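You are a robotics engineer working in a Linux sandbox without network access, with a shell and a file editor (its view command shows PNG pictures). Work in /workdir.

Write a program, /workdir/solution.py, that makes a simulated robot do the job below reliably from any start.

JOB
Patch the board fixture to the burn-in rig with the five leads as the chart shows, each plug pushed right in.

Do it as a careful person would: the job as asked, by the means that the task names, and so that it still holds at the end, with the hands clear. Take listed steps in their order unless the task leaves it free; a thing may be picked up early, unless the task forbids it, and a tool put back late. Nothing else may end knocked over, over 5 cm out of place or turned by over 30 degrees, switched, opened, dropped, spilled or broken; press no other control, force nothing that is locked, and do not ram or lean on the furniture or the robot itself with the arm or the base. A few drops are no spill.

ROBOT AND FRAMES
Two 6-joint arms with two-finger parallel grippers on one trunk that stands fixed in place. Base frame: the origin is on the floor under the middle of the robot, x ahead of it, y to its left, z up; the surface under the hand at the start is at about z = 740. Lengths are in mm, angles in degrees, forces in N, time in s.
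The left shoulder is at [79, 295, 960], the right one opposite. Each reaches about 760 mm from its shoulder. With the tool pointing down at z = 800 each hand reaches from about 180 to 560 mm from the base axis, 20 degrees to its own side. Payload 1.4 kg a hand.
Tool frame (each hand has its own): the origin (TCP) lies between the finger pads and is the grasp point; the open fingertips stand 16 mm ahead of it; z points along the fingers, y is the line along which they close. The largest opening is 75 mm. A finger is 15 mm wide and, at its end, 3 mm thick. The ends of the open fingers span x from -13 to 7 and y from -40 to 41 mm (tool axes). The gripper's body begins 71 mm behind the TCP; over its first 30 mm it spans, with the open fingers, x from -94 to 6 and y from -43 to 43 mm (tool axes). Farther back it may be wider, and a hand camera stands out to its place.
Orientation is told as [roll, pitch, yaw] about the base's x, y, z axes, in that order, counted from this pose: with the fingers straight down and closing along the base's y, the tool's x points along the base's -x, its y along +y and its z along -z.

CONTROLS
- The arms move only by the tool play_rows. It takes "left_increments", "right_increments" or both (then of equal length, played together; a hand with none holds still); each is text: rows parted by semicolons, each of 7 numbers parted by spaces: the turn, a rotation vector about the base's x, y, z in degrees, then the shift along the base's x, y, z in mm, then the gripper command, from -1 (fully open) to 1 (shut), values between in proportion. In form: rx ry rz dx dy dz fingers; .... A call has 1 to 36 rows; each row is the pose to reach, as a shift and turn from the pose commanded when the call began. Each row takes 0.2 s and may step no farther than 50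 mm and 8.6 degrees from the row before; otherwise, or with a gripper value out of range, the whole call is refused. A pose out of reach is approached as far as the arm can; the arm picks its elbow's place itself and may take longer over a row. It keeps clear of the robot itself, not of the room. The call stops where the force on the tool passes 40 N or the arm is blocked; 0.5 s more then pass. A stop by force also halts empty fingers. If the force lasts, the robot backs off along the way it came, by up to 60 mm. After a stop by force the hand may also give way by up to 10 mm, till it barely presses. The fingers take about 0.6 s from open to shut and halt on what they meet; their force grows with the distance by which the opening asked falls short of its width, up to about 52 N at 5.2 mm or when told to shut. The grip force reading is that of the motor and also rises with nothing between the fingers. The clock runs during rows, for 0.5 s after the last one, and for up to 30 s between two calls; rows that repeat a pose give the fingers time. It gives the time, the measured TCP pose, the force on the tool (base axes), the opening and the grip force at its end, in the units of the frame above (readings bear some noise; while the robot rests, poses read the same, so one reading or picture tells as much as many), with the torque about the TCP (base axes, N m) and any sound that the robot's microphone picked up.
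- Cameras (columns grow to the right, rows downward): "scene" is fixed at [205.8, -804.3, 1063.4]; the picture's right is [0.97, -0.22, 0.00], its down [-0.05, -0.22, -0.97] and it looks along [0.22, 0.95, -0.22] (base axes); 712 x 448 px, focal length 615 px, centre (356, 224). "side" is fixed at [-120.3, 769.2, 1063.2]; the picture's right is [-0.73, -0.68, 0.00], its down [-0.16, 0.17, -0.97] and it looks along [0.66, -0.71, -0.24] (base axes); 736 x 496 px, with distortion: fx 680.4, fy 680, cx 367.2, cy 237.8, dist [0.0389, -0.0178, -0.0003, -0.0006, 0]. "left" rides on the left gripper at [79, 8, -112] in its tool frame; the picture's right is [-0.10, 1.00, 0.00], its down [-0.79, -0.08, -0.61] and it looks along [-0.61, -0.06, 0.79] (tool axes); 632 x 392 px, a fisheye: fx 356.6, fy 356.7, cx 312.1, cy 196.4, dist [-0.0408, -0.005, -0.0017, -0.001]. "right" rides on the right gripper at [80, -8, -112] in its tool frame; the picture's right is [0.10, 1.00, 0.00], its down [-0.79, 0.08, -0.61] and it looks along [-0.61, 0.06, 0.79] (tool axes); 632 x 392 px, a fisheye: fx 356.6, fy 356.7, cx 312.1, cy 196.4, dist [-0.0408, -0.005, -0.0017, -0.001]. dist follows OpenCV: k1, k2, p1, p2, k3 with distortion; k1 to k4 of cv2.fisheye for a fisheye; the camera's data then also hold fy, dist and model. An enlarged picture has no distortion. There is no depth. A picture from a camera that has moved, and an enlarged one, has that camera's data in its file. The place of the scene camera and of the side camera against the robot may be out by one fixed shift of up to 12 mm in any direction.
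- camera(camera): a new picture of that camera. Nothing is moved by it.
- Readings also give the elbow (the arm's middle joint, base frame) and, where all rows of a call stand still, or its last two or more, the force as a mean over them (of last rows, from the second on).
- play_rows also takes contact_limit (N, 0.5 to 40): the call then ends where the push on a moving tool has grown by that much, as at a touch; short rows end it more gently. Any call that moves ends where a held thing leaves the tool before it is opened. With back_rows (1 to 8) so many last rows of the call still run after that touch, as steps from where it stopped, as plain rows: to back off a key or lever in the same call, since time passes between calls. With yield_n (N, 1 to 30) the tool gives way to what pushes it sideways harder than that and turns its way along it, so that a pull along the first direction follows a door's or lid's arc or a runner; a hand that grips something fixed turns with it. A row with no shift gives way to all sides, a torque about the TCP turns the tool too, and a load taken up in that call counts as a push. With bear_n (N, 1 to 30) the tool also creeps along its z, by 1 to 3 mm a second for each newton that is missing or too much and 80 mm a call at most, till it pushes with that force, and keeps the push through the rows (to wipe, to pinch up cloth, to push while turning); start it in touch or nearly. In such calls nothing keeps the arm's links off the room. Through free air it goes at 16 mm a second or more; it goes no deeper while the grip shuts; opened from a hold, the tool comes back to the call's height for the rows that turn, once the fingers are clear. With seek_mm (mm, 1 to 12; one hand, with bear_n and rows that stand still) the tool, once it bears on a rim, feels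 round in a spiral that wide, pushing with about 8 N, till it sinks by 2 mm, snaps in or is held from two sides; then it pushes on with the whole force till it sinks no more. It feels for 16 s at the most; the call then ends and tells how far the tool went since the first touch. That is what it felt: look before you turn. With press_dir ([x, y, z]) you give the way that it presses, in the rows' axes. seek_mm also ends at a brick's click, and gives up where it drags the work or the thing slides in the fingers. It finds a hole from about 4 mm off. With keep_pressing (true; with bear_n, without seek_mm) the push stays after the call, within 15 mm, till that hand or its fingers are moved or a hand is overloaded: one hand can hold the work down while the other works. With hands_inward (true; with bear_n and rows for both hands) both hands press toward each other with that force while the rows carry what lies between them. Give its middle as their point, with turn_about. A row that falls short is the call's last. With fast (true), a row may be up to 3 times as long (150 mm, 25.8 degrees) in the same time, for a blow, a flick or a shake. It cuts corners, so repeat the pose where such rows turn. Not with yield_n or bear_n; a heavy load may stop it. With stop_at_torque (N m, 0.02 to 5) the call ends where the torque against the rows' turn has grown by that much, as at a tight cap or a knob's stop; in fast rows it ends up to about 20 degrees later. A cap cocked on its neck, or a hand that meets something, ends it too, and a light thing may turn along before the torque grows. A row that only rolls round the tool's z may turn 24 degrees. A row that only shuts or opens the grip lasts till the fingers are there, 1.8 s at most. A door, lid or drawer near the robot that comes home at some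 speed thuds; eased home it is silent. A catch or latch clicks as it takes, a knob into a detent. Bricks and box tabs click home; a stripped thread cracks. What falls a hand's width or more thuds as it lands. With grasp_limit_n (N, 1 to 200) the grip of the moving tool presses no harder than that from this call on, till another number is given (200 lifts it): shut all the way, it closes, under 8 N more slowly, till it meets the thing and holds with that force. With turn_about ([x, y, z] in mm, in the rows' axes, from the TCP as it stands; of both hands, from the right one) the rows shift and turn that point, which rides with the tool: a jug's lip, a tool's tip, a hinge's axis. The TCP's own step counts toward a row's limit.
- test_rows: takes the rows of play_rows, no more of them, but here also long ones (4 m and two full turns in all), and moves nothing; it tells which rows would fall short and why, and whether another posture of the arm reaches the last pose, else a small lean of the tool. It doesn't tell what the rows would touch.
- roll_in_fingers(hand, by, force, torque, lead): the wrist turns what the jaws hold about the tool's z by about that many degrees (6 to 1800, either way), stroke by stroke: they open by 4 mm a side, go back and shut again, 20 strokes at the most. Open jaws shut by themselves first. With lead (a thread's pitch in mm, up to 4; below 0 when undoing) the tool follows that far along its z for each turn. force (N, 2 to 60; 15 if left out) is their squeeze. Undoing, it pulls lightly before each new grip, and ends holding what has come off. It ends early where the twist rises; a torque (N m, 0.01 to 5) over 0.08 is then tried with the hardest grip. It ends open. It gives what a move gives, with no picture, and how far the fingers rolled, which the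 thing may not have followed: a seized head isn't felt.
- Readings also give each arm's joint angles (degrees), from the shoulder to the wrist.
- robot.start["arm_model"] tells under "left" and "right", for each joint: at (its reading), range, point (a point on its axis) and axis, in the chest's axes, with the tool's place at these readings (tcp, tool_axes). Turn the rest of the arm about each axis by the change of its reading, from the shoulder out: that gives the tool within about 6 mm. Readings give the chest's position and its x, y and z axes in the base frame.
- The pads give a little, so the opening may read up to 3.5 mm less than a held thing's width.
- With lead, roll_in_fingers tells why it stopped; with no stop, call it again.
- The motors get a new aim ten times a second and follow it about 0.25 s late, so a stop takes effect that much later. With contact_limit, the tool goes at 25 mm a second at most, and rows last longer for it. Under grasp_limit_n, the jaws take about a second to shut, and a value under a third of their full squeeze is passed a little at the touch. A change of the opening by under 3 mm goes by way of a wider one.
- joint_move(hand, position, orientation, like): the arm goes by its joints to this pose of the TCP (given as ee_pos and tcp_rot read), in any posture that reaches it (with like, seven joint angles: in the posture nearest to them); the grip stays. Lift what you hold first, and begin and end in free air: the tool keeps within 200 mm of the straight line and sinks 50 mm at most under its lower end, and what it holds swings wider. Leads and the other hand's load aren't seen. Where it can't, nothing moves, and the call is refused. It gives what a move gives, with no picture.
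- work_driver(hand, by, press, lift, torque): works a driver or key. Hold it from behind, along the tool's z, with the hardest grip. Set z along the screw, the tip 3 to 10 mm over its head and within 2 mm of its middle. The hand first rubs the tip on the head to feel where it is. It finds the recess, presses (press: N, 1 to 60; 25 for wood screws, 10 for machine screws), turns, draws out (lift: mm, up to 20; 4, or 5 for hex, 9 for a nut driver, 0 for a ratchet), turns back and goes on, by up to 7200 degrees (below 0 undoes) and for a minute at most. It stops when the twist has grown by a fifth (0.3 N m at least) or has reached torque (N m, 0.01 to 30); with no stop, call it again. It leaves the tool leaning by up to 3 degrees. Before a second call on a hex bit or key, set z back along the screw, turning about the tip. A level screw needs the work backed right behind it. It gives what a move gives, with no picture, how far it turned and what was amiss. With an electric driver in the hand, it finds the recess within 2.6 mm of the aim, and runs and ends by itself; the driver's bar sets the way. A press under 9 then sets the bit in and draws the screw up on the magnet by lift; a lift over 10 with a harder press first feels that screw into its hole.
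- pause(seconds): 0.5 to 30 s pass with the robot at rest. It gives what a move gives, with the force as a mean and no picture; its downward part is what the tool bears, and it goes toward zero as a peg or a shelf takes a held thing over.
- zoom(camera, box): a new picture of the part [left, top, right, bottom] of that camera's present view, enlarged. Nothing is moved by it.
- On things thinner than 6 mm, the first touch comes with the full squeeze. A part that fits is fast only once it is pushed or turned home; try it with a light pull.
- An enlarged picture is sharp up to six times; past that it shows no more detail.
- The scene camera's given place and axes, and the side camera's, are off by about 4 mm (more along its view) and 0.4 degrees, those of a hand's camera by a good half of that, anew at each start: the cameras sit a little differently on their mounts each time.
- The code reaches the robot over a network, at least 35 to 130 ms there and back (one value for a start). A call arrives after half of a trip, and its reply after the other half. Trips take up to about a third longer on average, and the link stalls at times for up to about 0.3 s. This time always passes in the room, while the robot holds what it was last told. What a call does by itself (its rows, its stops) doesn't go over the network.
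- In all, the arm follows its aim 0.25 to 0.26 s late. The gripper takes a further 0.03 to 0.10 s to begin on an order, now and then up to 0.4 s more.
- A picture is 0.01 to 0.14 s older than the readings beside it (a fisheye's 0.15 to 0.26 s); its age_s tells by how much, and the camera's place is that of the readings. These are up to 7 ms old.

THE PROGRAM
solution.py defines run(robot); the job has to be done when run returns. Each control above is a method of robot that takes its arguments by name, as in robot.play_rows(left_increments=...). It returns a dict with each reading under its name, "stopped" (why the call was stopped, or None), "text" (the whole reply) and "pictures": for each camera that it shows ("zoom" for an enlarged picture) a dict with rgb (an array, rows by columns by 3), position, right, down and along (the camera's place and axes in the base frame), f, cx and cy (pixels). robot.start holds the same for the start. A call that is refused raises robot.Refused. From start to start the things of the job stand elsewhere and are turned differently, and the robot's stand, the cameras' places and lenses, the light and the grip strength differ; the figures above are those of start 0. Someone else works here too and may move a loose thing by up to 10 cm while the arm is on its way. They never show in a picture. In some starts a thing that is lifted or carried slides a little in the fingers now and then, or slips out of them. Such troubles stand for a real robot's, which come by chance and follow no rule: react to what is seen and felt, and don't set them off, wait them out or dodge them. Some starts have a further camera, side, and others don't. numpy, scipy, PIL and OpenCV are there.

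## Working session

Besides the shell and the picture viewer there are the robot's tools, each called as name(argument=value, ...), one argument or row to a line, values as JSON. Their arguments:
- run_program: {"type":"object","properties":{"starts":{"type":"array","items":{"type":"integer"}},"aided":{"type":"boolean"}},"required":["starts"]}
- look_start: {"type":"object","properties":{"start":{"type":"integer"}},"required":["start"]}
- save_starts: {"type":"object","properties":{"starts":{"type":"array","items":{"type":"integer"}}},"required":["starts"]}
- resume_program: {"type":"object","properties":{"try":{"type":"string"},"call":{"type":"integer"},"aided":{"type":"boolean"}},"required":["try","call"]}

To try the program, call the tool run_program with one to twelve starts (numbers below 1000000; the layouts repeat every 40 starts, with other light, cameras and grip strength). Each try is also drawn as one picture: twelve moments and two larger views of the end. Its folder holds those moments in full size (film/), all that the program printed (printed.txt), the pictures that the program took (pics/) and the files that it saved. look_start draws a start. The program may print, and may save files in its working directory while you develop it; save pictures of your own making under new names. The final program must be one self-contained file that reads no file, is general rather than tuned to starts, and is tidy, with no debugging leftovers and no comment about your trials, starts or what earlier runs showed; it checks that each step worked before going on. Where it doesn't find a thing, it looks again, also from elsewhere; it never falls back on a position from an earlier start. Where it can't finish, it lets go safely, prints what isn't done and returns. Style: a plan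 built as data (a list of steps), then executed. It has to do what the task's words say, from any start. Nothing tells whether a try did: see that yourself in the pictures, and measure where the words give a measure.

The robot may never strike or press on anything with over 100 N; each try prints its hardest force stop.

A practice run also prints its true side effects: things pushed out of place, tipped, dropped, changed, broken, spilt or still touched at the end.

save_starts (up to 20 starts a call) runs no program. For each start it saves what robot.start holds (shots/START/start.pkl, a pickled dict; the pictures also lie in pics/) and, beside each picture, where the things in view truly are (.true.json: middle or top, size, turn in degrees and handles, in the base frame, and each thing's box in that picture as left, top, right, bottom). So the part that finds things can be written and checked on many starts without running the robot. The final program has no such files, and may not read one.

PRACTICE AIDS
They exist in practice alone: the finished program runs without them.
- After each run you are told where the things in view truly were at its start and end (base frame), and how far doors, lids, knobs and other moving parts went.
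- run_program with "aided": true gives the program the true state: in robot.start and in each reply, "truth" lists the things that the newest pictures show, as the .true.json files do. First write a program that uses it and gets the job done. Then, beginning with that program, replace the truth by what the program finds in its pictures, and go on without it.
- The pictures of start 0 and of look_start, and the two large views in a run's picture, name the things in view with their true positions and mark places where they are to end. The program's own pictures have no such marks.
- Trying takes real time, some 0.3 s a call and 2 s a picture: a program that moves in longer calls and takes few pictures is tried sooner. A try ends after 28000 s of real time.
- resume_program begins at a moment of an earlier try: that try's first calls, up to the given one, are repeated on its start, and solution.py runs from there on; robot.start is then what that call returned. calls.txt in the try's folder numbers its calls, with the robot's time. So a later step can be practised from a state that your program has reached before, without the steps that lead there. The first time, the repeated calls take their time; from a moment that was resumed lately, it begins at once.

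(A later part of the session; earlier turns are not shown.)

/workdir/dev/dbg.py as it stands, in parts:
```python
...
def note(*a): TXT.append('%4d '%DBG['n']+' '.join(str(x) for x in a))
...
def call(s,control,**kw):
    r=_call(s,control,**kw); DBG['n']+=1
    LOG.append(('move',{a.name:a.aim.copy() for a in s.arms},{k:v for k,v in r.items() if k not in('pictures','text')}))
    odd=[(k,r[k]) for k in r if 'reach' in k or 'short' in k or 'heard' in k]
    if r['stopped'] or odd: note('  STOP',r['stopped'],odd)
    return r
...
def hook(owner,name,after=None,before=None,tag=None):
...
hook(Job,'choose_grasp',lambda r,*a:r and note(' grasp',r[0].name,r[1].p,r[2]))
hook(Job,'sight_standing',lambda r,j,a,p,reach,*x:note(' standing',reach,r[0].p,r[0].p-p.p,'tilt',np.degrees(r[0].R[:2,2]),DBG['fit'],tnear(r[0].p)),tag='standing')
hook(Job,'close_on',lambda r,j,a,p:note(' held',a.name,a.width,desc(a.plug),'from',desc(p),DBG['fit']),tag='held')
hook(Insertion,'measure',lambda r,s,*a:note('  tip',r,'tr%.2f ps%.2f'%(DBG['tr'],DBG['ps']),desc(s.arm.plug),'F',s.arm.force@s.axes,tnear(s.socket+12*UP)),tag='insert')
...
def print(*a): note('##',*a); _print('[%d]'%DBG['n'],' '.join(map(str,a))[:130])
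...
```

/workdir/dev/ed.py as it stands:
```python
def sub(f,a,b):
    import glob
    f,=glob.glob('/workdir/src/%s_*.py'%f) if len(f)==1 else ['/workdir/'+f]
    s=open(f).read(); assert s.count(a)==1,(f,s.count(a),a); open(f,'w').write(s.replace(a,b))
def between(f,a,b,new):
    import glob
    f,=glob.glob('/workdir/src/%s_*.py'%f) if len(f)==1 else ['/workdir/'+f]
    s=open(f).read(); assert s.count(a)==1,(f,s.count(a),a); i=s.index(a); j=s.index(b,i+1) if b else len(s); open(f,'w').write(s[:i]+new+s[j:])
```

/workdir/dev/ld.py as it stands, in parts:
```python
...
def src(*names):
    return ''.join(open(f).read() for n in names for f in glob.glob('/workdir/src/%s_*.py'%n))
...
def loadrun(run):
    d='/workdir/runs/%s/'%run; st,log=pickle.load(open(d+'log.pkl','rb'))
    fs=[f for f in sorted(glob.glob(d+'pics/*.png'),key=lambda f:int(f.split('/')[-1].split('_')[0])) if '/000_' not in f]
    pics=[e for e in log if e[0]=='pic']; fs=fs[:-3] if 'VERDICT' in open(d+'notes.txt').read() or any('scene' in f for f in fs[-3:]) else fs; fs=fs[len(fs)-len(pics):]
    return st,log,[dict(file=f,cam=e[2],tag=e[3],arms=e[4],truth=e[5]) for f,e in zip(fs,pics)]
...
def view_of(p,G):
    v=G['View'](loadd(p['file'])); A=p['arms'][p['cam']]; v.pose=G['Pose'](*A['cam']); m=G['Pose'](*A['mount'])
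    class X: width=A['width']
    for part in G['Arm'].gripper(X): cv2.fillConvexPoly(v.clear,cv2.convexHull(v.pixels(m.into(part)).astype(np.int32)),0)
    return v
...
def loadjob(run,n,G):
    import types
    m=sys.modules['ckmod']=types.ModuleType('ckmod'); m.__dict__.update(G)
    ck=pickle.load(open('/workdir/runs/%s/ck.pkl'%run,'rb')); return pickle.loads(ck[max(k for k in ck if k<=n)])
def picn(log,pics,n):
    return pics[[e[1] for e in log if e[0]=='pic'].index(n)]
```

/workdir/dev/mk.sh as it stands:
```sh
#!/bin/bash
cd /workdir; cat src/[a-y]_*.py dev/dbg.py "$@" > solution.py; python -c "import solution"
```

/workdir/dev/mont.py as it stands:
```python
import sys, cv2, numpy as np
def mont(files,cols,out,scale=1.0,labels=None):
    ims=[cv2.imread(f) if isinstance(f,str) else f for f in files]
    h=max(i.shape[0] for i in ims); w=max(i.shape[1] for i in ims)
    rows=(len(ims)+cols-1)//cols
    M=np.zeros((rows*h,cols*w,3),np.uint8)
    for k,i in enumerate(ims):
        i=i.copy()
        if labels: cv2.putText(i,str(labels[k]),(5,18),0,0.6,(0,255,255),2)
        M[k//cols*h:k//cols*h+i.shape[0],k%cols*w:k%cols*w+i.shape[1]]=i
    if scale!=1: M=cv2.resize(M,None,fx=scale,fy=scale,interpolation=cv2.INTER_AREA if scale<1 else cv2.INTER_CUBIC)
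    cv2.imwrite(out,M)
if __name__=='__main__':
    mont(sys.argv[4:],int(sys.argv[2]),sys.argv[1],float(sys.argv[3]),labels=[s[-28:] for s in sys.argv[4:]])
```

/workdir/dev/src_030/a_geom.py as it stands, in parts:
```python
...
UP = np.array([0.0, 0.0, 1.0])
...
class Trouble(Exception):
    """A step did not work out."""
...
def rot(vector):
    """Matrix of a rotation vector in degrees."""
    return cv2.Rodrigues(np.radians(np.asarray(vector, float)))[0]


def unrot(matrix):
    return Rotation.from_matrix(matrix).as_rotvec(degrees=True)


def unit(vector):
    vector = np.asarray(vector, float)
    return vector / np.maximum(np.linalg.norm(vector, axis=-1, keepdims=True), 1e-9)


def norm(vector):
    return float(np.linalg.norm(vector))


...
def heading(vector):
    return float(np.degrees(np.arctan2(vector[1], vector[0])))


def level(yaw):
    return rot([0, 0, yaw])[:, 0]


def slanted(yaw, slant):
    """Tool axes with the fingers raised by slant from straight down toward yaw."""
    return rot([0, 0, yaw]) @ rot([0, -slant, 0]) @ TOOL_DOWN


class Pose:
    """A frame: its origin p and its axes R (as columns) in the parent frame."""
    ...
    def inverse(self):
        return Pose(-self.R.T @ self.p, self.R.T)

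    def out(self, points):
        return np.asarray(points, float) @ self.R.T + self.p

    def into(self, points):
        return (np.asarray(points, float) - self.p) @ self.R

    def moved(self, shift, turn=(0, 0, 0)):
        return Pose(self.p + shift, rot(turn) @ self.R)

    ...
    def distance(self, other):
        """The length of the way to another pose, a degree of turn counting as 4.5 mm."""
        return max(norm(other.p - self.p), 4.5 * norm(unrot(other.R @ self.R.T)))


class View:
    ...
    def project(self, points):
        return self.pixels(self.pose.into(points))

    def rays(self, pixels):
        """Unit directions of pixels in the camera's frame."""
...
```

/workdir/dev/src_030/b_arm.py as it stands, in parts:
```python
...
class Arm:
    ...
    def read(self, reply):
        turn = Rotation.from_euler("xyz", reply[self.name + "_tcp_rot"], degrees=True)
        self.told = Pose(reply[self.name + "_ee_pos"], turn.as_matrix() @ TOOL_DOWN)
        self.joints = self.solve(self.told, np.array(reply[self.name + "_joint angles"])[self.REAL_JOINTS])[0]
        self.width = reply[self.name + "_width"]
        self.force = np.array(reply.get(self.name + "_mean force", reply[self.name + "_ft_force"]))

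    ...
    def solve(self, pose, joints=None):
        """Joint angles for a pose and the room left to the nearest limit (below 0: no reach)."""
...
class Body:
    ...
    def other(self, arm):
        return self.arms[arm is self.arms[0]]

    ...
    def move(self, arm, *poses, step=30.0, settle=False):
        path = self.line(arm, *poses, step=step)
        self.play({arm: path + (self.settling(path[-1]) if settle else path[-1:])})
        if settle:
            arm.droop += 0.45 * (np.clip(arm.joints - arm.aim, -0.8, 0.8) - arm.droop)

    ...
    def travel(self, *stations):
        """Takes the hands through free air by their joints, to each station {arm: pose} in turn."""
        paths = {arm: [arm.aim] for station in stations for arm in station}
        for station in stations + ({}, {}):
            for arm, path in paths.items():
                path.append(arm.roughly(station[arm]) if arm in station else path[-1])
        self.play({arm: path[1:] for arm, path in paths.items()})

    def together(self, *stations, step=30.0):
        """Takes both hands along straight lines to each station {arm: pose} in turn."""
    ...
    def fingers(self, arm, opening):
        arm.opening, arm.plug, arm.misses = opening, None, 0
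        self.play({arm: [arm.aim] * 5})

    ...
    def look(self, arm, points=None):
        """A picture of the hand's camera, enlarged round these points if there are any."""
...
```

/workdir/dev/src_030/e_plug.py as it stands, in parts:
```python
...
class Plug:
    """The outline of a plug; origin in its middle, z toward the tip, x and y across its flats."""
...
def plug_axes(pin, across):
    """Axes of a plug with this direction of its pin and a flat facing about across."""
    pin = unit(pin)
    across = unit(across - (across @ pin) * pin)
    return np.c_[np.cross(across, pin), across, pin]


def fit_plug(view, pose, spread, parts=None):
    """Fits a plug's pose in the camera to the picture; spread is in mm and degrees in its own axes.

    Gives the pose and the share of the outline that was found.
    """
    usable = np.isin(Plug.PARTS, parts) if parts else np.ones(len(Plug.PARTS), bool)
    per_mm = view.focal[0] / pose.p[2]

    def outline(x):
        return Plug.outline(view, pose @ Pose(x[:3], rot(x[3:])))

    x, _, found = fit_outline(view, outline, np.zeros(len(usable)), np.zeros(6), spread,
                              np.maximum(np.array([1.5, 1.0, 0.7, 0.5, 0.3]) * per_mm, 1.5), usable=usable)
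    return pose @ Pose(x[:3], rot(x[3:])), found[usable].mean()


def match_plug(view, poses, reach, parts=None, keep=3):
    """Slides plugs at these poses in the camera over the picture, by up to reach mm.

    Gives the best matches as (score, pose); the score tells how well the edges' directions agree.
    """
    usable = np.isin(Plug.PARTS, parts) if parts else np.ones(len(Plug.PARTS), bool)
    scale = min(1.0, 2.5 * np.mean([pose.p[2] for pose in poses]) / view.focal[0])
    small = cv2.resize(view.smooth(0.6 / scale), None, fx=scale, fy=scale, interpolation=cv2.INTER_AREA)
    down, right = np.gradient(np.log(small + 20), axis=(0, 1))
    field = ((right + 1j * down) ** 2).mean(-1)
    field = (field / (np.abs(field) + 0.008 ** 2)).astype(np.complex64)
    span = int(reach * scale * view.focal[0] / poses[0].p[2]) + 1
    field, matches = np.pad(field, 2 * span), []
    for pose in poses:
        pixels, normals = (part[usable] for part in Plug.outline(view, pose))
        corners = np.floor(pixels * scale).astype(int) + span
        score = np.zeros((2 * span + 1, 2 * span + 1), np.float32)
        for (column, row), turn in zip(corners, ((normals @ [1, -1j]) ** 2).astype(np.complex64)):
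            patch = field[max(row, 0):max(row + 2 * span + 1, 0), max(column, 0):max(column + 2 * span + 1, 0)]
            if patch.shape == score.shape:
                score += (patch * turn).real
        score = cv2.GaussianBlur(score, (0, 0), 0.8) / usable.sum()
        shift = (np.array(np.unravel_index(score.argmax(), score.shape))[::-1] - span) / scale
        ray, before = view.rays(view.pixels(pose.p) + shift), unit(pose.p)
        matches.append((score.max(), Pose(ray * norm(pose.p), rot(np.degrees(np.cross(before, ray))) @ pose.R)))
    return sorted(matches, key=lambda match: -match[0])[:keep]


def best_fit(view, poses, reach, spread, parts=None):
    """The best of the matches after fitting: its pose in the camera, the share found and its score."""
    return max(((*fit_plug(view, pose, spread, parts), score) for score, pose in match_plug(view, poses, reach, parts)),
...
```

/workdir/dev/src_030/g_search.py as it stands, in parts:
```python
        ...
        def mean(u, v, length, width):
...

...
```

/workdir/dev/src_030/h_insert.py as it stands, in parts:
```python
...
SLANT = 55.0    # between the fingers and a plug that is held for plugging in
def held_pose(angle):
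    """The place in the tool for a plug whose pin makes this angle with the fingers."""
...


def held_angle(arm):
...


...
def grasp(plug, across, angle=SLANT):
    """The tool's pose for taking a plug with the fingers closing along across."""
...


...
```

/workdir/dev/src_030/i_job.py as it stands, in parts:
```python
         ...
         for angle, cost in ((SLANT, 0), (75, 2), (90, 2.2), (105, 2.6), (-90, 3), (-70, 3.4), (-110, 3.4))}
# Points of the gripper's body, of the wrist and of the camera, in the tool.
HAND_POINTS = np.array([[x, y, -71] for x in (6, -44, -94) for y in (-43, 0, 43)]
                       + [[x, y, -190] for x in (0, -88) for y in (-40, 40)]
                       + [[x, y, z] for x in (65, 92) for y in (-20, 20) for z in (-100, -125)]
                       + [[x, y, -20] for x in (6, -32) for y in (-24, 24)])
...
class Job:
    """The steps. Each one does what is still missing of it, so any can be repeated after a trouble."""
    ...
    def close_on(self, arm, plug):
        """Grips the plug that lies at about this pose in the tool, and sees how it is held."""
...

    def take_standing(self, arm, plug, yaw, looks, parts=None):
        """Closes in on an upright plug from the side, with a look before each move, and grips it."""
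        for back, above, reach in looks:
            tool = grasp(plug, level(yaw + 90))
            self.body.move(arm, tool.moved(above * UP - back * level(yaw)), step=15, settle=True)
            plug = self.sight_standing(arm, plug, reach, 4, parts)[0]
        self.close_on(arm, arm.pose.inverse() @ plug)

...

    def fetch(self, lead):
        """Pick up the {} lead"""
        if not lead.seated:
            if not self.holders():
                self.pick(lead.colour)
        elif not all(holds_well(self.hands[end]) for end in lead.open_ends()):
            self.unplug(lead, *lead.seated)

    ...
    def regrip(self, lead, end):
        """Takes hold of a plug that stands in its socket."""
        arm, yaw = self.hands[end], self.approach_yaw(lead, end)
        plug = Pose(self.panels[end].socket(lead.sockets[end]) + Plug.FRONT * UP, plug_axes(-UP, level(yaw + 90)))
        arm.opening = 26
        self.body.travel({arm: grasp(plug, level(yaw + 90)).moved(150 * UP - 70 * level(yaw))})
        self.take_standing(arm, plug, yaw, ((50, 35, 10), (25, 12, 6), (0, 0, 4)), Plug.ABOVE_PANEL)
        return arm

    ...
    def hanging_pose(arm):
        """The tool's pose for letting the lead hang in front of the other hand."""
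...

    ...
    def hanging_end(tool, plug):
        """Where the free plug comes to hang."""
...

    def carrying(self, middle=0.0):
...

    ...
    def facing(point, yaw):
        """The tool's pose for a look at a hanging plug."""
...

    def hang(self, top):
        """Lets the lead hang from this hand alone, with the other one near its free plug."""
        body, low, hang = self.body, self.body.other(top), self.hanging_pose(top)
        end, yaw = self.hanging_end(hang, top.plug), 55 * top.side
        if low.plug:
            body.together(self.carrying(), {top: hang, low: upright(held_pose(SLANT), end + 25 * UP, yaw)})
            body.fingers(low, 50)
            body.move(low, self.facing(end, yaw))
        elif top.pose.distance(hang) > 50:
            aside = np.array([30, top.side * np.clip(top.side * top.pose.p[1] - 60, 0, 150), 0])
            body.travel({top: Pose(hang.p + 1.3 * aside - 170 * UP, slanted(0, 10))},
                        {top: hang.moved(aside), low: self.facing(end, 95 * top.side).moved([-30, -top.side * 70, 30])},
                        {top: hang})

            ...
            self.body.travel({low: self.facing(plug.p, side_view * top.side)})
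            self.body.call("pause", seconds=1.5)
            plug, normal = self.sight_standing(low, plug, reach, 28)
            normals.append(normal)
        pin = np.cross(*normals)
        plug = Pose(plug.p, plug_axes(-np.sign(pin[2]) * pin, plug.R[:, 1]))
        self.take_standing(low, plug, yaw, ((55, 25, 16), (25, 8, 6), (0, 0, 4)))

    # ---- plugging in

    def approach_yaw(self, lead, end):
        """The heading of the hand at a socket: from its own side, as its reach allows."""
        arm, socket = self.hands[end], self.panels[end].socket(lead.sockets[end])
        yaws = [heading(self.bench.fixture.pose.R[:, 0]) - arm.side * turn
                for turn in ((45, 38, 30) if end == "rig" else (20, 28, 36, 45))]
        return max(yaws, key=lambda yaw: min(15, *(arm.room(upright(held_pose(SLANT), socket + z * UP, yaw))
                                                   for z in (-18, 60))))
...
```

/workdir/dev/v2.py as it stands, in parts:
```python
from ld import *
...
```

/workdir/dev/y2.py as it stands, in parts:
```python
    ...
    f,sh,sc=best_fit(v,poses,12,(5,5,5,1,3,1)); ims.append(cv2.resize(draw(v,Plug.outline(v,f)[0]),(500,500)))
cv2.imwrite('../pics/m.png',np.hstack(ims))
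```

```bash
cd /workdir/dev; cat > e1.py <<'E'
from ed import *
sub('e','''    field = (field / (np.abs(field) + 0.008 ** 2)).astype(np.complex64)
    span = int(reach * scale * view.focal[0] / poses[0].p[2]) + 1
    field, matches = np.pad(field, 2 * span), []
''','''    span = int(reach * scale * view.focal[0] / poses[0].p[2]) + 1
    field, matches = np.pad(field / (np.abs(field) + 0.008 ** 2), 2 * span), []
    agreement = [np.float32((field * np.exp(-2j * np.pi * k / 24)).real) for k in range(24)]
''')
sub('e','''        for (column, row), turn in zip(corners, ((normals @ [1, -1j]) ** 2).astype(np.complex64)):
            patch = field[max(row, 0):max(row + 2 * span + 1, 0), max(column, 0):max(column + 2 * span + 1, 0)]
            if patch.shape == score.shape:
                score += (patch * turn).real
''','''        for (column, row), k in zip(corners, np.round(np.angle(normals @ [1, 1j]) * 24 / np.pi).astype(int) % 24):
            patch = agreement[k][max(row, 0):, max(column, 0):][:len(score), :len(score)]
            if min(row, column) >= 0 and patch.shape == score.shape:
                score += patch
''')
between('i','    def take_standing(','    def fetch(','''    def take_standing(self, arm, plug, looks, angle=SLANT, parts=None):
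        """Closes in on a free plug from its x side, with a look before each move, and grips it."""
        for back, above, reach in looks:
            self.body.move(arm, self.before(plug, angle, back, above), step=15, settle=True)
            found, normal = self.sight_standing(arm, plug, reach, [((-4, 0, 4), (0,))], parts)
            plug = Pose(found.p, plug_axes(within_planes(plug.R[:, 2], [normal]), plug.R[:, 1]))
        self.close_on(arm, arm.pose.inverse() @ plug)

    @staticmethod
    def before(plug, angle, back, above):
        return plug @ Pose([back, 0, -above]) @ held_pose(angle).inverse()

    def sight_standing(self, arm, plug, reach, searches, parts=None):
        """A close look at a free plug: its pose, and the normal of the plane of sight that holds its axis.

        The searches, as turns in the picture and out of it, are tried till one gives a clear match.
        """
        view = self.body.look(arm, plug.out(np.outer([-32 - reach, 32 + reach], UP)))
        guess, fits = view.pose.inverse() @ plug, []
        aside = unit(np.cross(guess.p, guess.R[:, 2]))
        for turns, dips in searches:
            poses = [Pose(guess.p + depth * unit(guess.p),
                          rot(turn * unit(guess.p)) @ rot(dip * aside) @ guess.R @ rot([0, 0, roll]))
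                     for depth in np.linspace(-0.7, 0.7, 3 + 2 * (reach // 25)) * reach
                     for turn, dip, roll in itertools.product(turns, dips, (0, 30, 60))]
            fits.append(best_fit(view, poses, reach, (5, 5, 5, 1.5, 1.5, 10), parts))
            pose, share, score = max(fits, key=lambda fit: fit[1] + fit[2])
            if share + score > 1.4:
                break
        if share < 0.4 or score < 0.45:
            raise Trouble("the plug is not where it should be")
        return view.pose @ pose, view.pose.R @ unit(np.cross(pose.p, pose.R[:, 2]))

''')
sub('i','''        self.take_standing(arm, plug, yaw, ((50, 35, 10), (25, 12, 6), (0, 0, 4)), Plug.ABOVE_PANEL)''','''        self.take_standing(arm, plug, ((50, 35, 10), (25, 12, 6), (0, 0, 4)), parts=Plug.ABOVE_PANEL)''')
between('i','    def hang(self, top):','    # ---- plugging in','''    def stretching(self, top):
        """Poses at which the other hand holds its plug in line with the cable, slack and taut, and near plumb."""
        low, options = self.body.other(top), []
        angle, root = held_angle(low), (self.hanging_pose(top) @ top.plug).out(-35 * UP)
        for yaw, more in itertools.product(range(60, 111, 10), (5, 15, 25)):
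            across = level(yaw * top.side + 90)
            axes = plug_axes(rot((max(abs(angle) - 60, 0) + more) * across) @ -UP, across)
            poses = [grasp(Pose(root + length * axes[:, 2], axes), np.sign(angle) * across, angle)
                     for length in (TAUT - 45, TAUT)]
            options.append((min(20, *map(low.room, poses)) - more / 4 - yaw / 100, poses))
        return max(options, key=lambda option: option[0])[1]

    def hang(self, top):
        """Lets the lead hang from this hand alone. A bend stays in the cable, so it is drawn straight first."""
        body, low, hang = self.body, self.body.other(top), self.hanging_pose(top)
        ready = self.facing(self.hanging_end(hang, top.plug), 95 * top.side).moved([-30, -top.side * 70, 30])
        if low.plug:
            slack, taut = self.stretching(top)
            body.together(self.carrying())
            body.travel({top: hang, low: slack})
            body.move(low, taut, step=8)
            body.fingers(low, 50)
            body.travel({low: taut.moved(-70 * taut.R[:, 2])}, {low: ready.moved([0, -top.side * 60, 40])})
        elif top.pose.distance(hang) > 50:
            aside = np.array([30, top.side * np.clip(top.side * top.pose.p[1] - 60, 0, 150), 0])
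            body.travel({top: Pose(hang.p + 1.3 * aside - 170 * UP, slanted(0, 10))},
                        {top: hang.moved(aside), low: ready}, {top: hang})

    def take_hanging(self, top):
        """Takes the free plug. It may hang aslant, which two looks from different sides tell."""
        low, middle, sights = self.body.other(top), self.hanging_end(top.pose, top.plug), []
        low.opening = 30
        for yaw, reach in ((95, 55), (50, 35)):
            self.body.travel({low: self.facing(middle, yaw * top.side)})
            self.body.call("pause", seconds=1.5)
            sights.append(self.sight_standing(low, Pose(middle, plug_axes(-UP, level(0))), reach, HANGING_SEARCHES))
            middle = sights[-1][0].p
        pin = within_planes(sum(plug.R[:, 2] for plug, _ in sights), [normal for _, normal in sights])
        plug, angle = self.choose_side(low, middle, pin)
        first = self.before(plug, angle, 55, 25)
        if norm(unrot(first.R @ low.pose.R.T)) > 30:
            self.body.travel({low: self.before(plug, angle, 100, 50)})
        self.take_standing(low, plug, ((55, 25, 16), (25, 8, 6), (0, 0, 4)), angle)

    @staticmethod
    def choose_side(arm, middle, pin):
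        """The handiest way to take a hanging plug: its pose with x toward the hand, and the pin's angle."""
        cable, usual, options = middle - 42 * pin + np.outer(range(0, 200, 15), UP), slanted(-55 * arm.side, SLANT), []
        for angle, roll in itertools.product((SLANT, 75, 90, 105), range(0, 360, 10)):
            plug = Pose(middle, plug_axes(pin, usual[:, 1]) @ rot([0, 0, roll]))
            tools = [Job.before(plug, angle, *offset) for offset in ((0, 0), (55, 25))]
            in_the_way = (np.abs(tools[0].into(cable) - [0, 0, -150]) < [105, 55, 100]).all(1).any()
            if not in_the_way and tools[0].out(HAND_POINTS)[:, 2].min() > 825:
                turn = norm(unrot(tools[0].R @ usual.T))
                options.append((turn + 60 * (angle != SLANT) + angle / 2, plug, angle, tools))
        for _, plug, angle, tools in sorted(options, key=lambda option: option[0]):
            if min(map(arm.room, tools)) > 10:
                return plug, angle
        raise Trouble("the plug hangs out of reach")

''')
sub('i','''# Points of the gripper's body''','''TAUT = 328.0    # from the bend of the cable at one plug to the middle of the other
HANGING_SEARCHES = ((range(-8, 9, 4), (0,)), (range(-80, 81, 4), (-65, -45, -25, 0, 25, 45, 65)))
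# Points of the gripper's body''')
sub('e','''def fit_plug(''','''def within_planes(direction, normals):
    """A rough direction, corrected so that it lies in the planes with these normals."""
    return unit(np.linalg.solve(np.eye(3) + 100 * np.transpose(normals) @ normals, direction))


def fit_plug(''')
sub('dev/dbg.py',"np.degrees(r[0].R[:2,2]),DBG['fit']","np.degrees(np.arcsin(r[0].R[:2,2])),DBG['fit']")
sub('dev/dbg.py',"hook(Job,'close_on'","hook(Job,'take_standing',before=lambda j,a,p,l,an=55,**k:note(' take',an,'tilt %.0f az %.0f'%(np.degrees(np.arccos(-p.R[2,2])),heading(p.R[:,2]))))\nhook(Job,'close_on'")
E
python e1.py; cat > z4.py <<'E'
from ld import *
import time
G={}; exec(src('a','b','c','d','e','f','g','h','i'),G); globals().update({k:v for k,v in G.items() if k[0]!='_'})
bf=G['best_fit']; L=[]
def b2(*a,**k):
    r=bf(*a,**k); L.append('%.2f/%.2f'%r[1:]); return r
G['best_fit']=b2
for run,ns in (('030_start14',(60,63,77,97,101,153,156,131,134)),('030_start10',(213,216,220)),('030_start6',(151,154,158)),('030_start3',(78,81,85,88))):
  st,log,pics=loadrun(run)
  for n in ns:
    p=picn(log,pics,n); j=loadjob(run,n,G); v=view_of(p,G); j.body.look=lambda *a:v
    t=min([t for t in p['truth'] if 'plug' in t['name']],key=lambda t:abs(t['centre'][2]-890))
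    c=v.pose.out(v.rays(v.size/2)*norm(np.array(t['centre'])-v.pose.p)) if v.dist is None else np.array(t['centre'])+[15,15,-20]
    t0=time.time(); L.clear()
    try: r,nn=j.sight_standing(j.arms[0],Pose(c,plug_axes(-UP,level(0))),55,HANGING_SEARCHES); print(run,n,r.p-t['centre'],'tilt %.0f az %.0f'%(np.degrees(np.arccos(-r.R[2,2])),heading(r.R[:,2])),'T',t['tilt'],L,'%.1fs'%(time.time()-t0))
    except G['Trouble'] as e: print(run,n,e,L,t['tilt'])
E
python z4.py
```

```text
030_start14 60 [  3.42 -11.72  -0.6 ] tilt 3 az -37 T 2 ['0.95/0.68'] 0.8s
030_start14 63 [  6.52 -10.29   2.82] tilt 2 az -6 T 2 ['0.78/0.63'] 0.6s
030_start14 77 [  2.02  23.39 -25.74] tilt 79 az 89 T 71 ['0.46/0.46', '0.56/0.66'] 25.2s
030_start14 97 [ 70.08 -10.06   8.43] tilt 83 az 72 T 70 ['0.56/0.43', '0.68/0.64'] 23.4s
030_start14 101 [ 67.43 -23.54   7.24] tilt 84 az 96 T 70 ['0.48/0.43', '0.52/0.65'] 25.5s
030_start14 153 [  4.08 -30.59  -7.27] tilt 23 az -16 T 27 ['0.58/0.52', '0.58/0.66'] 24.9s
030_start14 156 [ 6.92 -6.43  3.35] tilt 27 az -49 T 27 ['0.57/0.57', '0.66/0.61'] 21.0s
030_start14 131 [ 5.97  3.85 -4.92] tilt 2 az 14 T 3 ['0.95/0.72'] 0.6s
030_start14 134 [10.22 -0.47  1.31] tilt 2 az 71 T 3 ['0.76/0.71'] 0.5s
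030_start10 213 [  3.21 -20.94  -5.16] tilt 47 az 113 T 52 ['0.52/0.49', '0.71/0.65'] 20.9s
030_start10 216 [  8.75 -13.59   1.32] tilt 47 az 109 T 51 ['0.38/0.37', '0.76/0.64'] 20.5s
030_start10 220 [  1.18 -20.79  -3.51] tilt 47 az 112 T 50 ['0.42/0.45', '0.71/0.65'] 20.8s
030_start6 151 [-13.56 -38.79 -10.88] tilt 12 az -177 T 46 ['0.53/0.61', '0.75/0.69'] 20.9s
030_start6 154 [ -1.47 -10.89  -0.65] tilt 28 az 39 T 46 ['0.24/0.37', '0.66/0.67'] 20.9s
030_start6 158 [-11.06 -11.22  -4.05] tilt 45 az 96 T 46 ['0.53/0.59', '0.71/0.69'] 20.8s
030_start3 78 [  4.01  36.45 -12.61] tilt 30 az -49 T 19 ['0.53/0.41', '0.63/0.66'] 20.5s
030_start3 81 [-22.61  22.75 -38.18] tilt 101 az -84 T 19 ['0.57/0.44', '0.48/0.66'] 20.7s
030_start3 85 [  3.72  34.24 -10.57] tilt 17 az 4 T 19 ['0.49/0.46', '0.72/0.68'] 20.8s
030_start3 88 [-27.09  24.73 -36.96] tilt 102 az -85 T 19 ['0.57/0.49', '0.54/0.65'] 26.8s
```

```bash
cd /workdir/dev; cat > z5.py <<'E'
from ld import *
G={}; exec(src('a','b','c','d','e','f','g','h','i'),G); globals().update({k:v for k,v in G.items() if k[0]!='_'})
ims=[]
for run,ns in (('030_start14',(77,153,156)),('030_start10',(213,)),('030_start6',(151,154)),('030_start3',(78,81))):
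  st,log,pics=loadrun(run)
  for n in ns:
    p=picn(log,pics,n); v=view_of(p,G)
    t=min([t for t in p['truth'] if 'plug' in t['name']],key=lambda t:abs(t['centre'][2]-890))
    c=v.project(np.array(t['centre'])+[6,0,0]).astype(int); h=int(v.focal[0]*55/230); print(v.size,v.focal,c)
    im=cv2.copyMakeBorder(v.rgb[...,::-1],300,300,300,300,0)[c[1]+300-h:c[1]+300+h,c[0]+300-h:c[0]+300+h]
    im=cv2.resize(im,(330,330),interpolation=cv2.INTER_CUBIC); cv2.putText(im,'%s %d t%d'%(run[4:],n,t['tilt']),(4,15),0,.5,(0,255,255),2); ims.append(im)
cv2.imwrite('../pics/m.png',np.vstack([np.hstack(ims[:4]),np.hstack(ims[4:])]))
E
python z5.py
```

```text
[632 632] [876.4 876.4] [386 438]
[632 632] [888. 888.] [292 360]
[632 632] [1526. 1526.] [423 308]
[632 632] [897.6 897.6] [305 388]
[632 632] [885.8 885.8] [310 356]
[632 632] [1315.9 1315.9] [519 353]
[632 632] [927.6 927.6] [338 325]
[632 632] [1501.7 1501.7] [274 322]
```

View /workdir/pics/m.png

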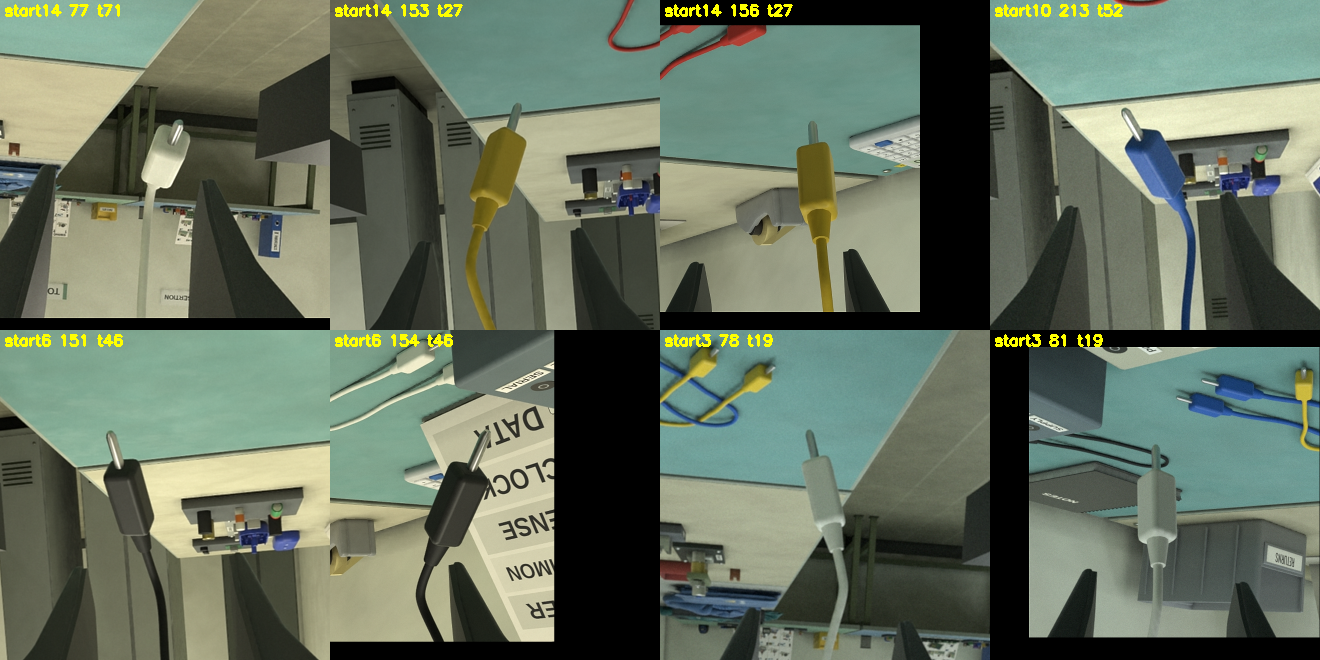

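```bash
cd /workdir; python - <<'E'
import re,glob,numpy as np
np.set_printoptions(precision=0,suppress=True,linewidth=200)
R=[]
for f in sorted(glob.glob('runs/0[23][0-9]_*/notes.txt')):
    if f<'runs/028': continue
    L=open(f).read().split('\n'); pred=None
    for l in L:
        m=re.match(r'\s*(\d+)\s+standing (\d+) \[(.*?)\] \[(.*?)\].*t(\d+)$',l)
        if m:
            p,d=(np.array(m.group(k).split(),float) for k in (3,4))
            if m.group(2)=='55': pred=p-d; first=p
            if m.group(2)=='4' and pred is not None: last=p; t=int(m.group(5))
        m=re.match(r'\s*(\d+)\s+held (\w+)',l)
        if m and pred is not None and 'last' in globals():
            s=np.array([1,1 if m.group(2)=='right' else -1,1]); R.append([*((last-pred)*s),*((first-last)*s),t]); pred=None; del last
R=np.array(R); print(len(R)); print(R.mean(0),R.std(0)); print(R.min(0),R.max(0)); print(R[R[:,-1]>8])
E
```

```text
50
[ 1. -1.  4.  2.  7. -4.  5.] [9. 6. 4. 4. 6. 3. 6.]
[-17. -21.  -2.  -2.  -3. -12.   1.] [19. 12. 16. 12. 25.  1. 27.]
[[ -4.  -3.  12.   8.   4.  -7.  20.]
 [-12. -12.  13.  12.   5.  -3.  16.]
 [-10. -10.   4.   3.   8.  -3.  14.]
 [ -5.  -8.  13.  -1.  18. -10.  27.]
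 [ -6.  -3.   2.   0.  12.  -7.  14.]
 [-11. -18.   9.  -2.  25. -11.  14.]
 [-14. -21.  16.  -2.  20. -10.  14.]
 [ -5.  11.  -2.  -2.  20. -12.  19.]]
```

```bash
cd /workdir/dev; cat > e2.py <<'E'
from ed import *
between('i','    def take_standing(','    def fetch(','''    def take_standing(self, arm, plug, looks, angle=SLANT, parts=None):
        """Closes in on a free plug from its x side, with a look before each move, and grips it."""
        for back, above, reach in looks:
            self.body.move(arm, self.before(plug, angle, back, above), step=15, settle=True)
            found, eye = self.sight_standing(arm, plug, reach, [((-4, 0, 4), (0,))], parts)
            plug = Pose(found.p, plug_axes(seen_axis(plug.R[:, 2], [(found, eye)]), plug.R[:, 1]))
        self.close_on(arm, arm.pose.inverse() @ plug)

    @staticmethod
    def before(plug, angle, back, above):
        return plug @ Pose([back, 0, -above]) @ held_pose(angle).inverse()

    def sight_standing(self, arm, plug, reach, searches, parts=None):
        """A close look at a free plug: its pose, and the place of the camera.

        The searches, as turns in the picture and out of it, are tried till one gives a clear match.
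        """
        view = self.body.look(arm, plug.out(np.outer([-32 - reach, 32 + reach], UP)))
        guess, fits = view.pose.inverse() @ plug, []
        ray, aside = unit(guess.p), unit(np.cross(guess.p, guess.R[:, 2]))
        for turns, dips in searches:
            poses = [Pose(guess.p + depth * min(0.7 * reach, 16) * ray,
                          rot(turn * ray) @ rot(dip * aside) @ guess.R @ rot([0, 0, roll]))
                     for turn, dip, depth, roll in itertools.product(turns, dips, (-1, 0, 1), (0, 30, 60))]
            fits.append(best_fit(view, poses, reach, (5, 5, 5, 2, 2, 10), parts))
            pose, share, score = max(fits, key=lambda fit: fit[1] + fit[2])
            if share + score > 1.4:
                break
        if share < 0.4 or score < 0.45:
            raise Trouble("the plug is not where it should be")
        return view.pose @ pose, view.pose.p

''')
between('i','''        low, middle, sights = self.body.other(top)''','''        first = self.before(''','''        low, sights = self.body.other(top), []
        plumb = Pose(self.hanging_end(top.pose, top.plug) + 5 * UP, plug_axes(-UP, level(0)))
        low.opening = 30
        for yaw in (95, 50):
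            self.body.travel({low: self.facing(plumb.p, yaw * top.side)})
            self.body.call("pause", seconds=1.5)
            sights.append(self.sight_standing(low, plumb, 40, HANGING_SEARCHES))
        plug, angle = self.choose_side(low, seen_middle(sights), seen_axis(sum(s[0].R[:, 2] for s in sights), sights))
''')
sub('i','''(range(-80, 81, 4), (-65, -45, -25, 0, 25, 45, 65))''','''(range(-52, 53, 4), (-54, -38, -20, 0, 20, 38, 54))''')
between('e','def within_planes(','def fit_plug(','''def seen_axis(rough, sights):
    """A plug's rough direction, corrected by sights (its pose, the camera's place), which tell it across the view."""
    normals = unit([np.cross(pose.p - eye, pose.R[:, 2]) for pose, eye in sights])
    return unit(np.linalg.solve(np.eye(3) + 100 * normals.T @ normals, rough))


def seen_middle(sights):
    """The point where the lines of sight to a plug meet."""
    weights = [np.eye(3) - 0.97 * np.outer(*[unit(pose.p - eye)] * 2) for pose, eye in sights]
    return np.linalg.solve(sum(weights), sum(weight @ pose.p for weight, (pose, _) in zip(weights, sights)))


''')
E
python e2.py; cat > z4.py <<'E'
from ld import *
import time
G={}; exec(src('a','b','c','d','e','f','g','h','i'),G); globals().update({k:v for k,v in G.items() if k[0]!='_'})
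bf=G['best_fit']; L=[]
def b2(*a,**k):
    r=bf(*a,**k); L.append('%.2f/%.2f'%r[1:]); return r
G['best_fit']=b2
ta=lambda d:'tilt %.0f az %.0f'%(np.degrees(np.arccos(-d[2])),heading(d))
for run,nss in (('030_start14',((60,63),(77,),(153,156),(131,134))),('030_start10',((213,216),)),('030_start6',((151,154),(313,316),(322,325))),('030_start3',((78,81),(85,88)))):
  st,log,pics=loadrun(run)
  for ns in nss:
   S=[]
   for n in ns:
    p=picn(log,pics,n); j=loadjob(run,n,G); v=view_of(p,G); j.body.look=lambda *a:v
    A=p['arms']['left' if p['cam']=='right' else 'right']; c=j.hanging_end(Pose(*A['tool']),Pose(*A['plug']))+5*UP
    t=min([t for t in p['truth'] if 'plug' in t['name']],key=lambda t:abs(t['centre'][2]-890))
    t0=time.time(); L.clear()
    try: r,nn=j.sight_standing(j.arms[0],Pose(c,plug_axes(-UP,level(0))),40,HANGING_SEARCHES); S.append((r,nn)); print(run,n,r.p-t['centre'],ta(r.R[:,2]),'T',t['tilt'],L,'%.1fs'%(time.time()-t0))
    except G['Trouble'] as e: print(run,n,e,L,t['tilt'])
   if len(S)==2: print('   =>',seen_middle(S)-t['centre'],ta(seen_axis(sum(s[0].R[:,2] for s in S),S)))
E
python z4.py
```

```text
030_start14 60 [ 3.71 -8.44  0.39] tilt 3 az -22 T 2 ['0.95/0.70'] 0.4s
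030_start14 63 [  6.52 -10.06   2.94] tilt 2 az -4 T 2 ['0.89/0.58'] 0.2s
   => [ 4.34 -7.56  2.26] tilt 3 az -22
030_start14 77 [ 4.77  4.47 -5.47] tilt 60 az 110 T 71 ['0.52/0.42', '0.62/0.60'] 4.6s
030_start14 153 [  4.44 -26.9   -6.4 ] tilt 23 az -10 T 27 ['0.43/0.49', '0.65/0.67'] 5.1s
030_start14 156 [ 17.55 -19.    -0.07] tilt 1 az -33 T 27 ['0.68/0.57', '0.62/0.62'] 5.0s
   => [ 8.13 -9.25 -0.24] tilt 28 az -49
030_start14 131 [ 5.98  3.13 -4.68] tilt 2 az -14 T 3 ['0.96/0.75'] 0.3s
030_start14 134 [ 8.   -3.49  2.14] tilt 3 az 70 T 3 ['0.92/0.55'] 0.4s
   => [ 6.95 -4.62 -0.28] tilt 4 az 65
030_start10 213 [  3.44 -18.97  -5.41] tilt 32 az -140 T 52 ['0.58/0.50', '0.78/0.60'] 4.9s
030_start10 216 [ 17.03 -22.95  -0.89] tilt 41 az 104 T 51 ['0.35/0.35', '0.66/0.56'] 4.8s
   => [  5.63 -11.24  -0.94] tilt 49 az 111
030_start6 151 [-11.05 -22.59  -6.46] tilt 39 az 98 T 46 ['0.42/0.60', '0.67/0.67'] 5.0s
030_start6 154 [  0.26 -12.69  -1.16] tilt 35 az 77 T 46 ['0.25/0.35', '0.80/0.63'] 5.3s
   => [-7.37 -5.8  -1.17] tilt 45 az 95
030_start6 313 [-9.12 -2.75 -4.08] tilt 4 az 13 T 3 ['0.70/0.78'] 0.5s
030_start6 316 [-1.19  5.68  5.1 ] tilt 2 az 4 T 2 ['0.72/0.73'] 0.4s
   => [-7.04 -3.42 -0.26] tilt 5 az 36
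030_start6 322 [-9.73 -4.6  -4.49] tilt 3 az -1 T 2 ['0.65/0.51', '0.65/0.51'] 5.4s
030_start6 325 [-8.23 -5.64  5.05] tilt 3 az -11 T 2 ['0.81/0.66'] 0.4s
   => [-9.24 -7.43  0.24] tilt 3 az 5
030_start3 78 [ 6.61  7.32 -3.95] tilt 18 az 1 T 19 ['0.51/0.40', '0.80/0.62'] 5.3s
030_start3 81 the plug is not where it should be ['0.59/0.43', '0.47/0.54'] 19
030_start3 85 [ 6.1   7.85 -3.57] tilt 44 az -61 T 19 ['0.42/0.43', '0.76/0.61'] 4.6s
030_start3 88 [8.36 4.44 1.89] tilt 22 az 37 T 19 ['0.63/0.41', '0.72/0.53'] 4.0s
   => [6.95 2.77 0.01] tilt 18 az 34
```

```bash
cd /workdir/dev; grep -E "^ *(27[0-9]|28[0-9]|31[0-9]|32[0-9]|33[0-9]) " ../runs/030_start6/notes.txt | cut -c1-140; python v2.py 030_start6 281,283,316,318,325,327 3 380
```

```text
 272  standing 28 [368.9  59.6 886.4] [ 2.4 -4.   8.9] tilt [0.6 1.1] sh0.84 sc0.73 T:blu [ 8.1  5.4 -5.4] t3
 274 ## Take the plugs of the blue lead in both hands: the plug is not where it should be
 274 RECOVER
 275 FETCH blue
 275 SHARE blue
 278  standing 55 [364.6  72.1 876.5] [ 8.8 15.5 -8.5] tilt [2.6 0.5] sh0.77 sc0.71 T:blu [12.4 -7.1  4.5] t3
 281  standing 28 [369.1  60.4 886.6] [  4.6 -11.7  10.1] tilt [0.6 1.7] sh0.96 sc0.77 T:blu [ 7.9  4.6 -5.6] t3
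 283 ## Take the plugs of the blue lead in both hands: the plug is not where it should be
 283 RECOVER
 313  standing 55 [363.9  62.  879.2] [-2.   6.9  1.8] tilt [4.3 1. ] sh0.72 sc0.79 T:yel [9.1 3.  3.8] t3
 316  standing 28 [364.4  57.7 889.6] [ 0.6 -4.3 10.4] tilt [3.6 1.4] sh0.78 sc0.77 T:yel [ 7.6  4.3 -5.6] t2
 318 ## Take the plugs of the yellow lead in both hands: the plug is not where it should be
 318 RECOVER
 319 FETCH yellow
 319 SHARE yellow
 322  standing 55 [362.3  56.2 880. ] [-3.1  1.8  0.9] tilt [2.9 0.7] sh0.63 sc0.53 T:yel [9.7 5.8 4. ] t2
 325  standing 28 [363.4  56.1 889.1] [ 1.2 -0.1  9.1] tilt [3.  0.6] sh0.78 sc0.68 T:yel [ 8.6  5.9 -5.1] t2
 327 ## Take the plugs of the yellow lead in both hands: the plug is not where it should be
 327 RECOVER
 328 FETCH yellow
 328 SHARE yellow
 331  standing 55 [360.8  61.4 879.2] [-4.3  7.6 -1.2] tilt [2.5 0.6] sh0.65 sc0.56 T:yel [11.2  0.6  4.8] t2
 334  standing 28 [364.   56.9 889.1] [ 3.2 -4.4  9.9] tilt [2.9 0.3] sh0.95 sc0.82 T:yel [ 8.   5.1 -5.1] t2
 336 ## Take the plugs of the yellow lead in both hands: the plug is not where it should be
 336 RECOVER
 337 FETCH yellow
 337 SHARE yellow
```

View /workdir/pics/m.png

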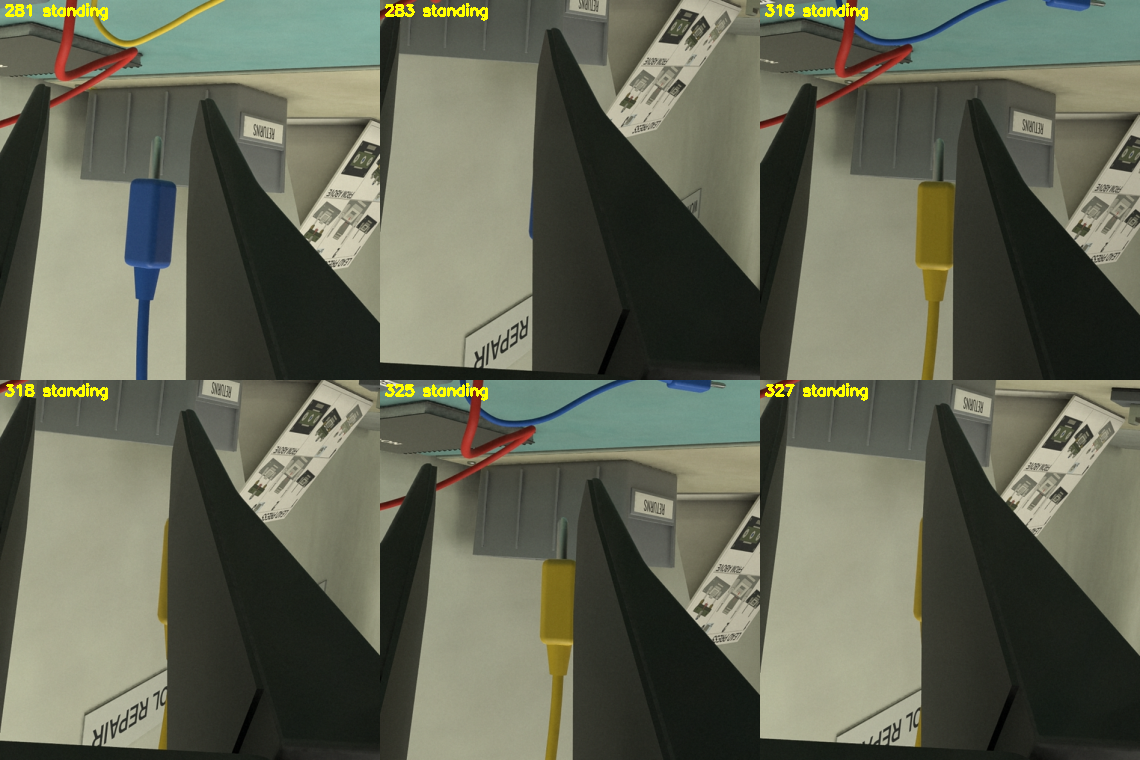

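```bash
cd /workdir/dev; cat > z6.py <<'E'
from ld import *
G={}; exec(src('a','b','c','d','e','f','g','h','i'),G); globals().update({k:v for k,v in G.items() if k[0]!='_'})
run=sys.argv[1]; st,log,pics=loadrun(run)
for n in map(int,sys.argv[2].split(',')):
    p=picn(log,pics,n); A=p['arms'][p['cam']]; r=[e for e in log[:n] if e[0]=='move'][-1][2]
    print(n,p['cam'],'tool',A['tool'][0],'q',A['q'],'q-aim',A['q']-A['aim'],'F',r[p['cam']+'_ft_force'],'read',r[p['cam']+'_joint angles'])
print(A['errors'])
E
python z6.py 030_start6 134,137,139,269,272,274,278,281,283,313,316,318
```

```text
134 right tool [360.79  35.93 934.65] q [ 36.36  18.83 103.09  19.97  44.52 -37.34] q-aim [-0.2  -0.86  1.69  0.38 -0.76 -0.77] F [-2.4, -1.3, 0.1] read [36.4, 18.7, 0.0, 103.2, 20.0, 44.6, -37.3]
137 right tool [265.77  70.98 930.68] q [ 65.16   3.33 126.35  -5.37 101.34  15.25] q-aim [-0.23  1.08 -0.66  0.91 -0.73 -0.47] F [2.5, 2.1, 0.2] read [65.2, 3.3, 0.0, 126.4, -5.4, 101.4, 15.3]
139 right tool [307.84 107.28 916.44] q [ 61.25  14.39 119.07 -12.5   96.02   8.4 ] q-aim [-0.01 -0.26  0.2   0.35  0.08 -0.08] F [-0.6, -0.7, 0.2] read [61.3, 14.4, 0.0, 119.1, -12.5, 96.1, 8.4]
269 right tool [397.35 -70.25 885.29] q [ 20.15  23.05 105.9   30.95  39.1  -58.29] q-aim [-2.24 12.66 -3.46 -5.84  0.33 -2.73] F [-3.6, 0.0, 0.5] read [20.2, 23.0, 0.0, 106.0, 31.0, 39.1, -58.3]
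272 right tool [322.49 -31.65 872.57] q [ 44.03   1.46 144.12 -20.97  84.07   3.36] q-aim [ -7.02  17.58   1.01 -17.02  -6.47  -4.33] F [2.2, 0.2, -0.5] read [44.0, 1.4, 0.0, 144.1, -21.0, 84.0, 3.3]
274 right tool [365.72   6.55 861.63] q [ 41.82  14.89 135.64 -30.13  78.18   0.47] q-aim [ -5.12  15.8   -1.84 -13.94  -4.5   -2.55] F [-0.6, -0.6, 0.2] read [41.8, 14.8, 0.0, 135.7, -30.2, 78.2, 0.5]
278 right tool [395.66 -69.12 884.36] q [ 20.41  22.86 106.42  30.26  39.25 -57.43] q-aim [-1.98 12.49 -2.96 -6.6   0.45 -1.86] F [-3.2, -1.5, -0.4] read [20.4, 22.8, 0.0, 106.5, 30.1, 39.3, -57.3]
281 right tool [321.85 -23.5  872.22] q [ 45.52   2.63 142.8  -20.66  85.5    4.16] q-aim [ -7.2   17.32   0.45 -16.09  -6.41  -4.48] F [2.5, 1.7, -1.0] read [45.6, 2.5, 0.0, 142.9, -20.7, 85.6, 4.2]
283 right tool [365.31   5.35 859.03] q [ 41.49  15.34 136.71 -32.35  77.63   0.9 ] q-aim [ -5.32  16.31  -1.98 -13.77  -4.63  -2.5 ] F [0.0, -1.6, -0.6] read [41.5, 15.2, 0.0, 136.8, -32.3, 77.7, 0.9]
313 right tool [403.97 -65.9  882.51] q [ 19.85  25.28 103.98  31.18  37.25 -60.06] q-aim [-1.74 12.38 -3.94 -5.6  -1.27 -3.27] F [-3.1, -0.7, -1.3] read [19.8, 25.3, 0.0, 104.0, 31.2, 37.2, -60.1]
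316 right tool [320.03 -32.45 873.95] q [ 44.32   0.68 144.59 -20.78  84.4    3.57] q-aim [ -7.03  17.8    1.22 -17.62  -6.39  -4.3 ] F [2.6, 1.4, -1.0] read [44.3, 0.6, 0.0, 144.6, -20.7, 84.4, 3.6]
318 right tool [359.49   5.56 863.39] q [ 43.32  13.55 137.83 -32.03  80.69  -0.35] q-aim [ -5.09  16.31  -1.7  -14.37  -4.48  -2.43] F [0.1, 0.4, 0.6] read [43.3, 13.5, 0.0, 137.9, -32.0, 80.7, -0.3]
[-0.63 -0.47  0.72  1.42 -0.07 -7.13  0.06  0.24]
```

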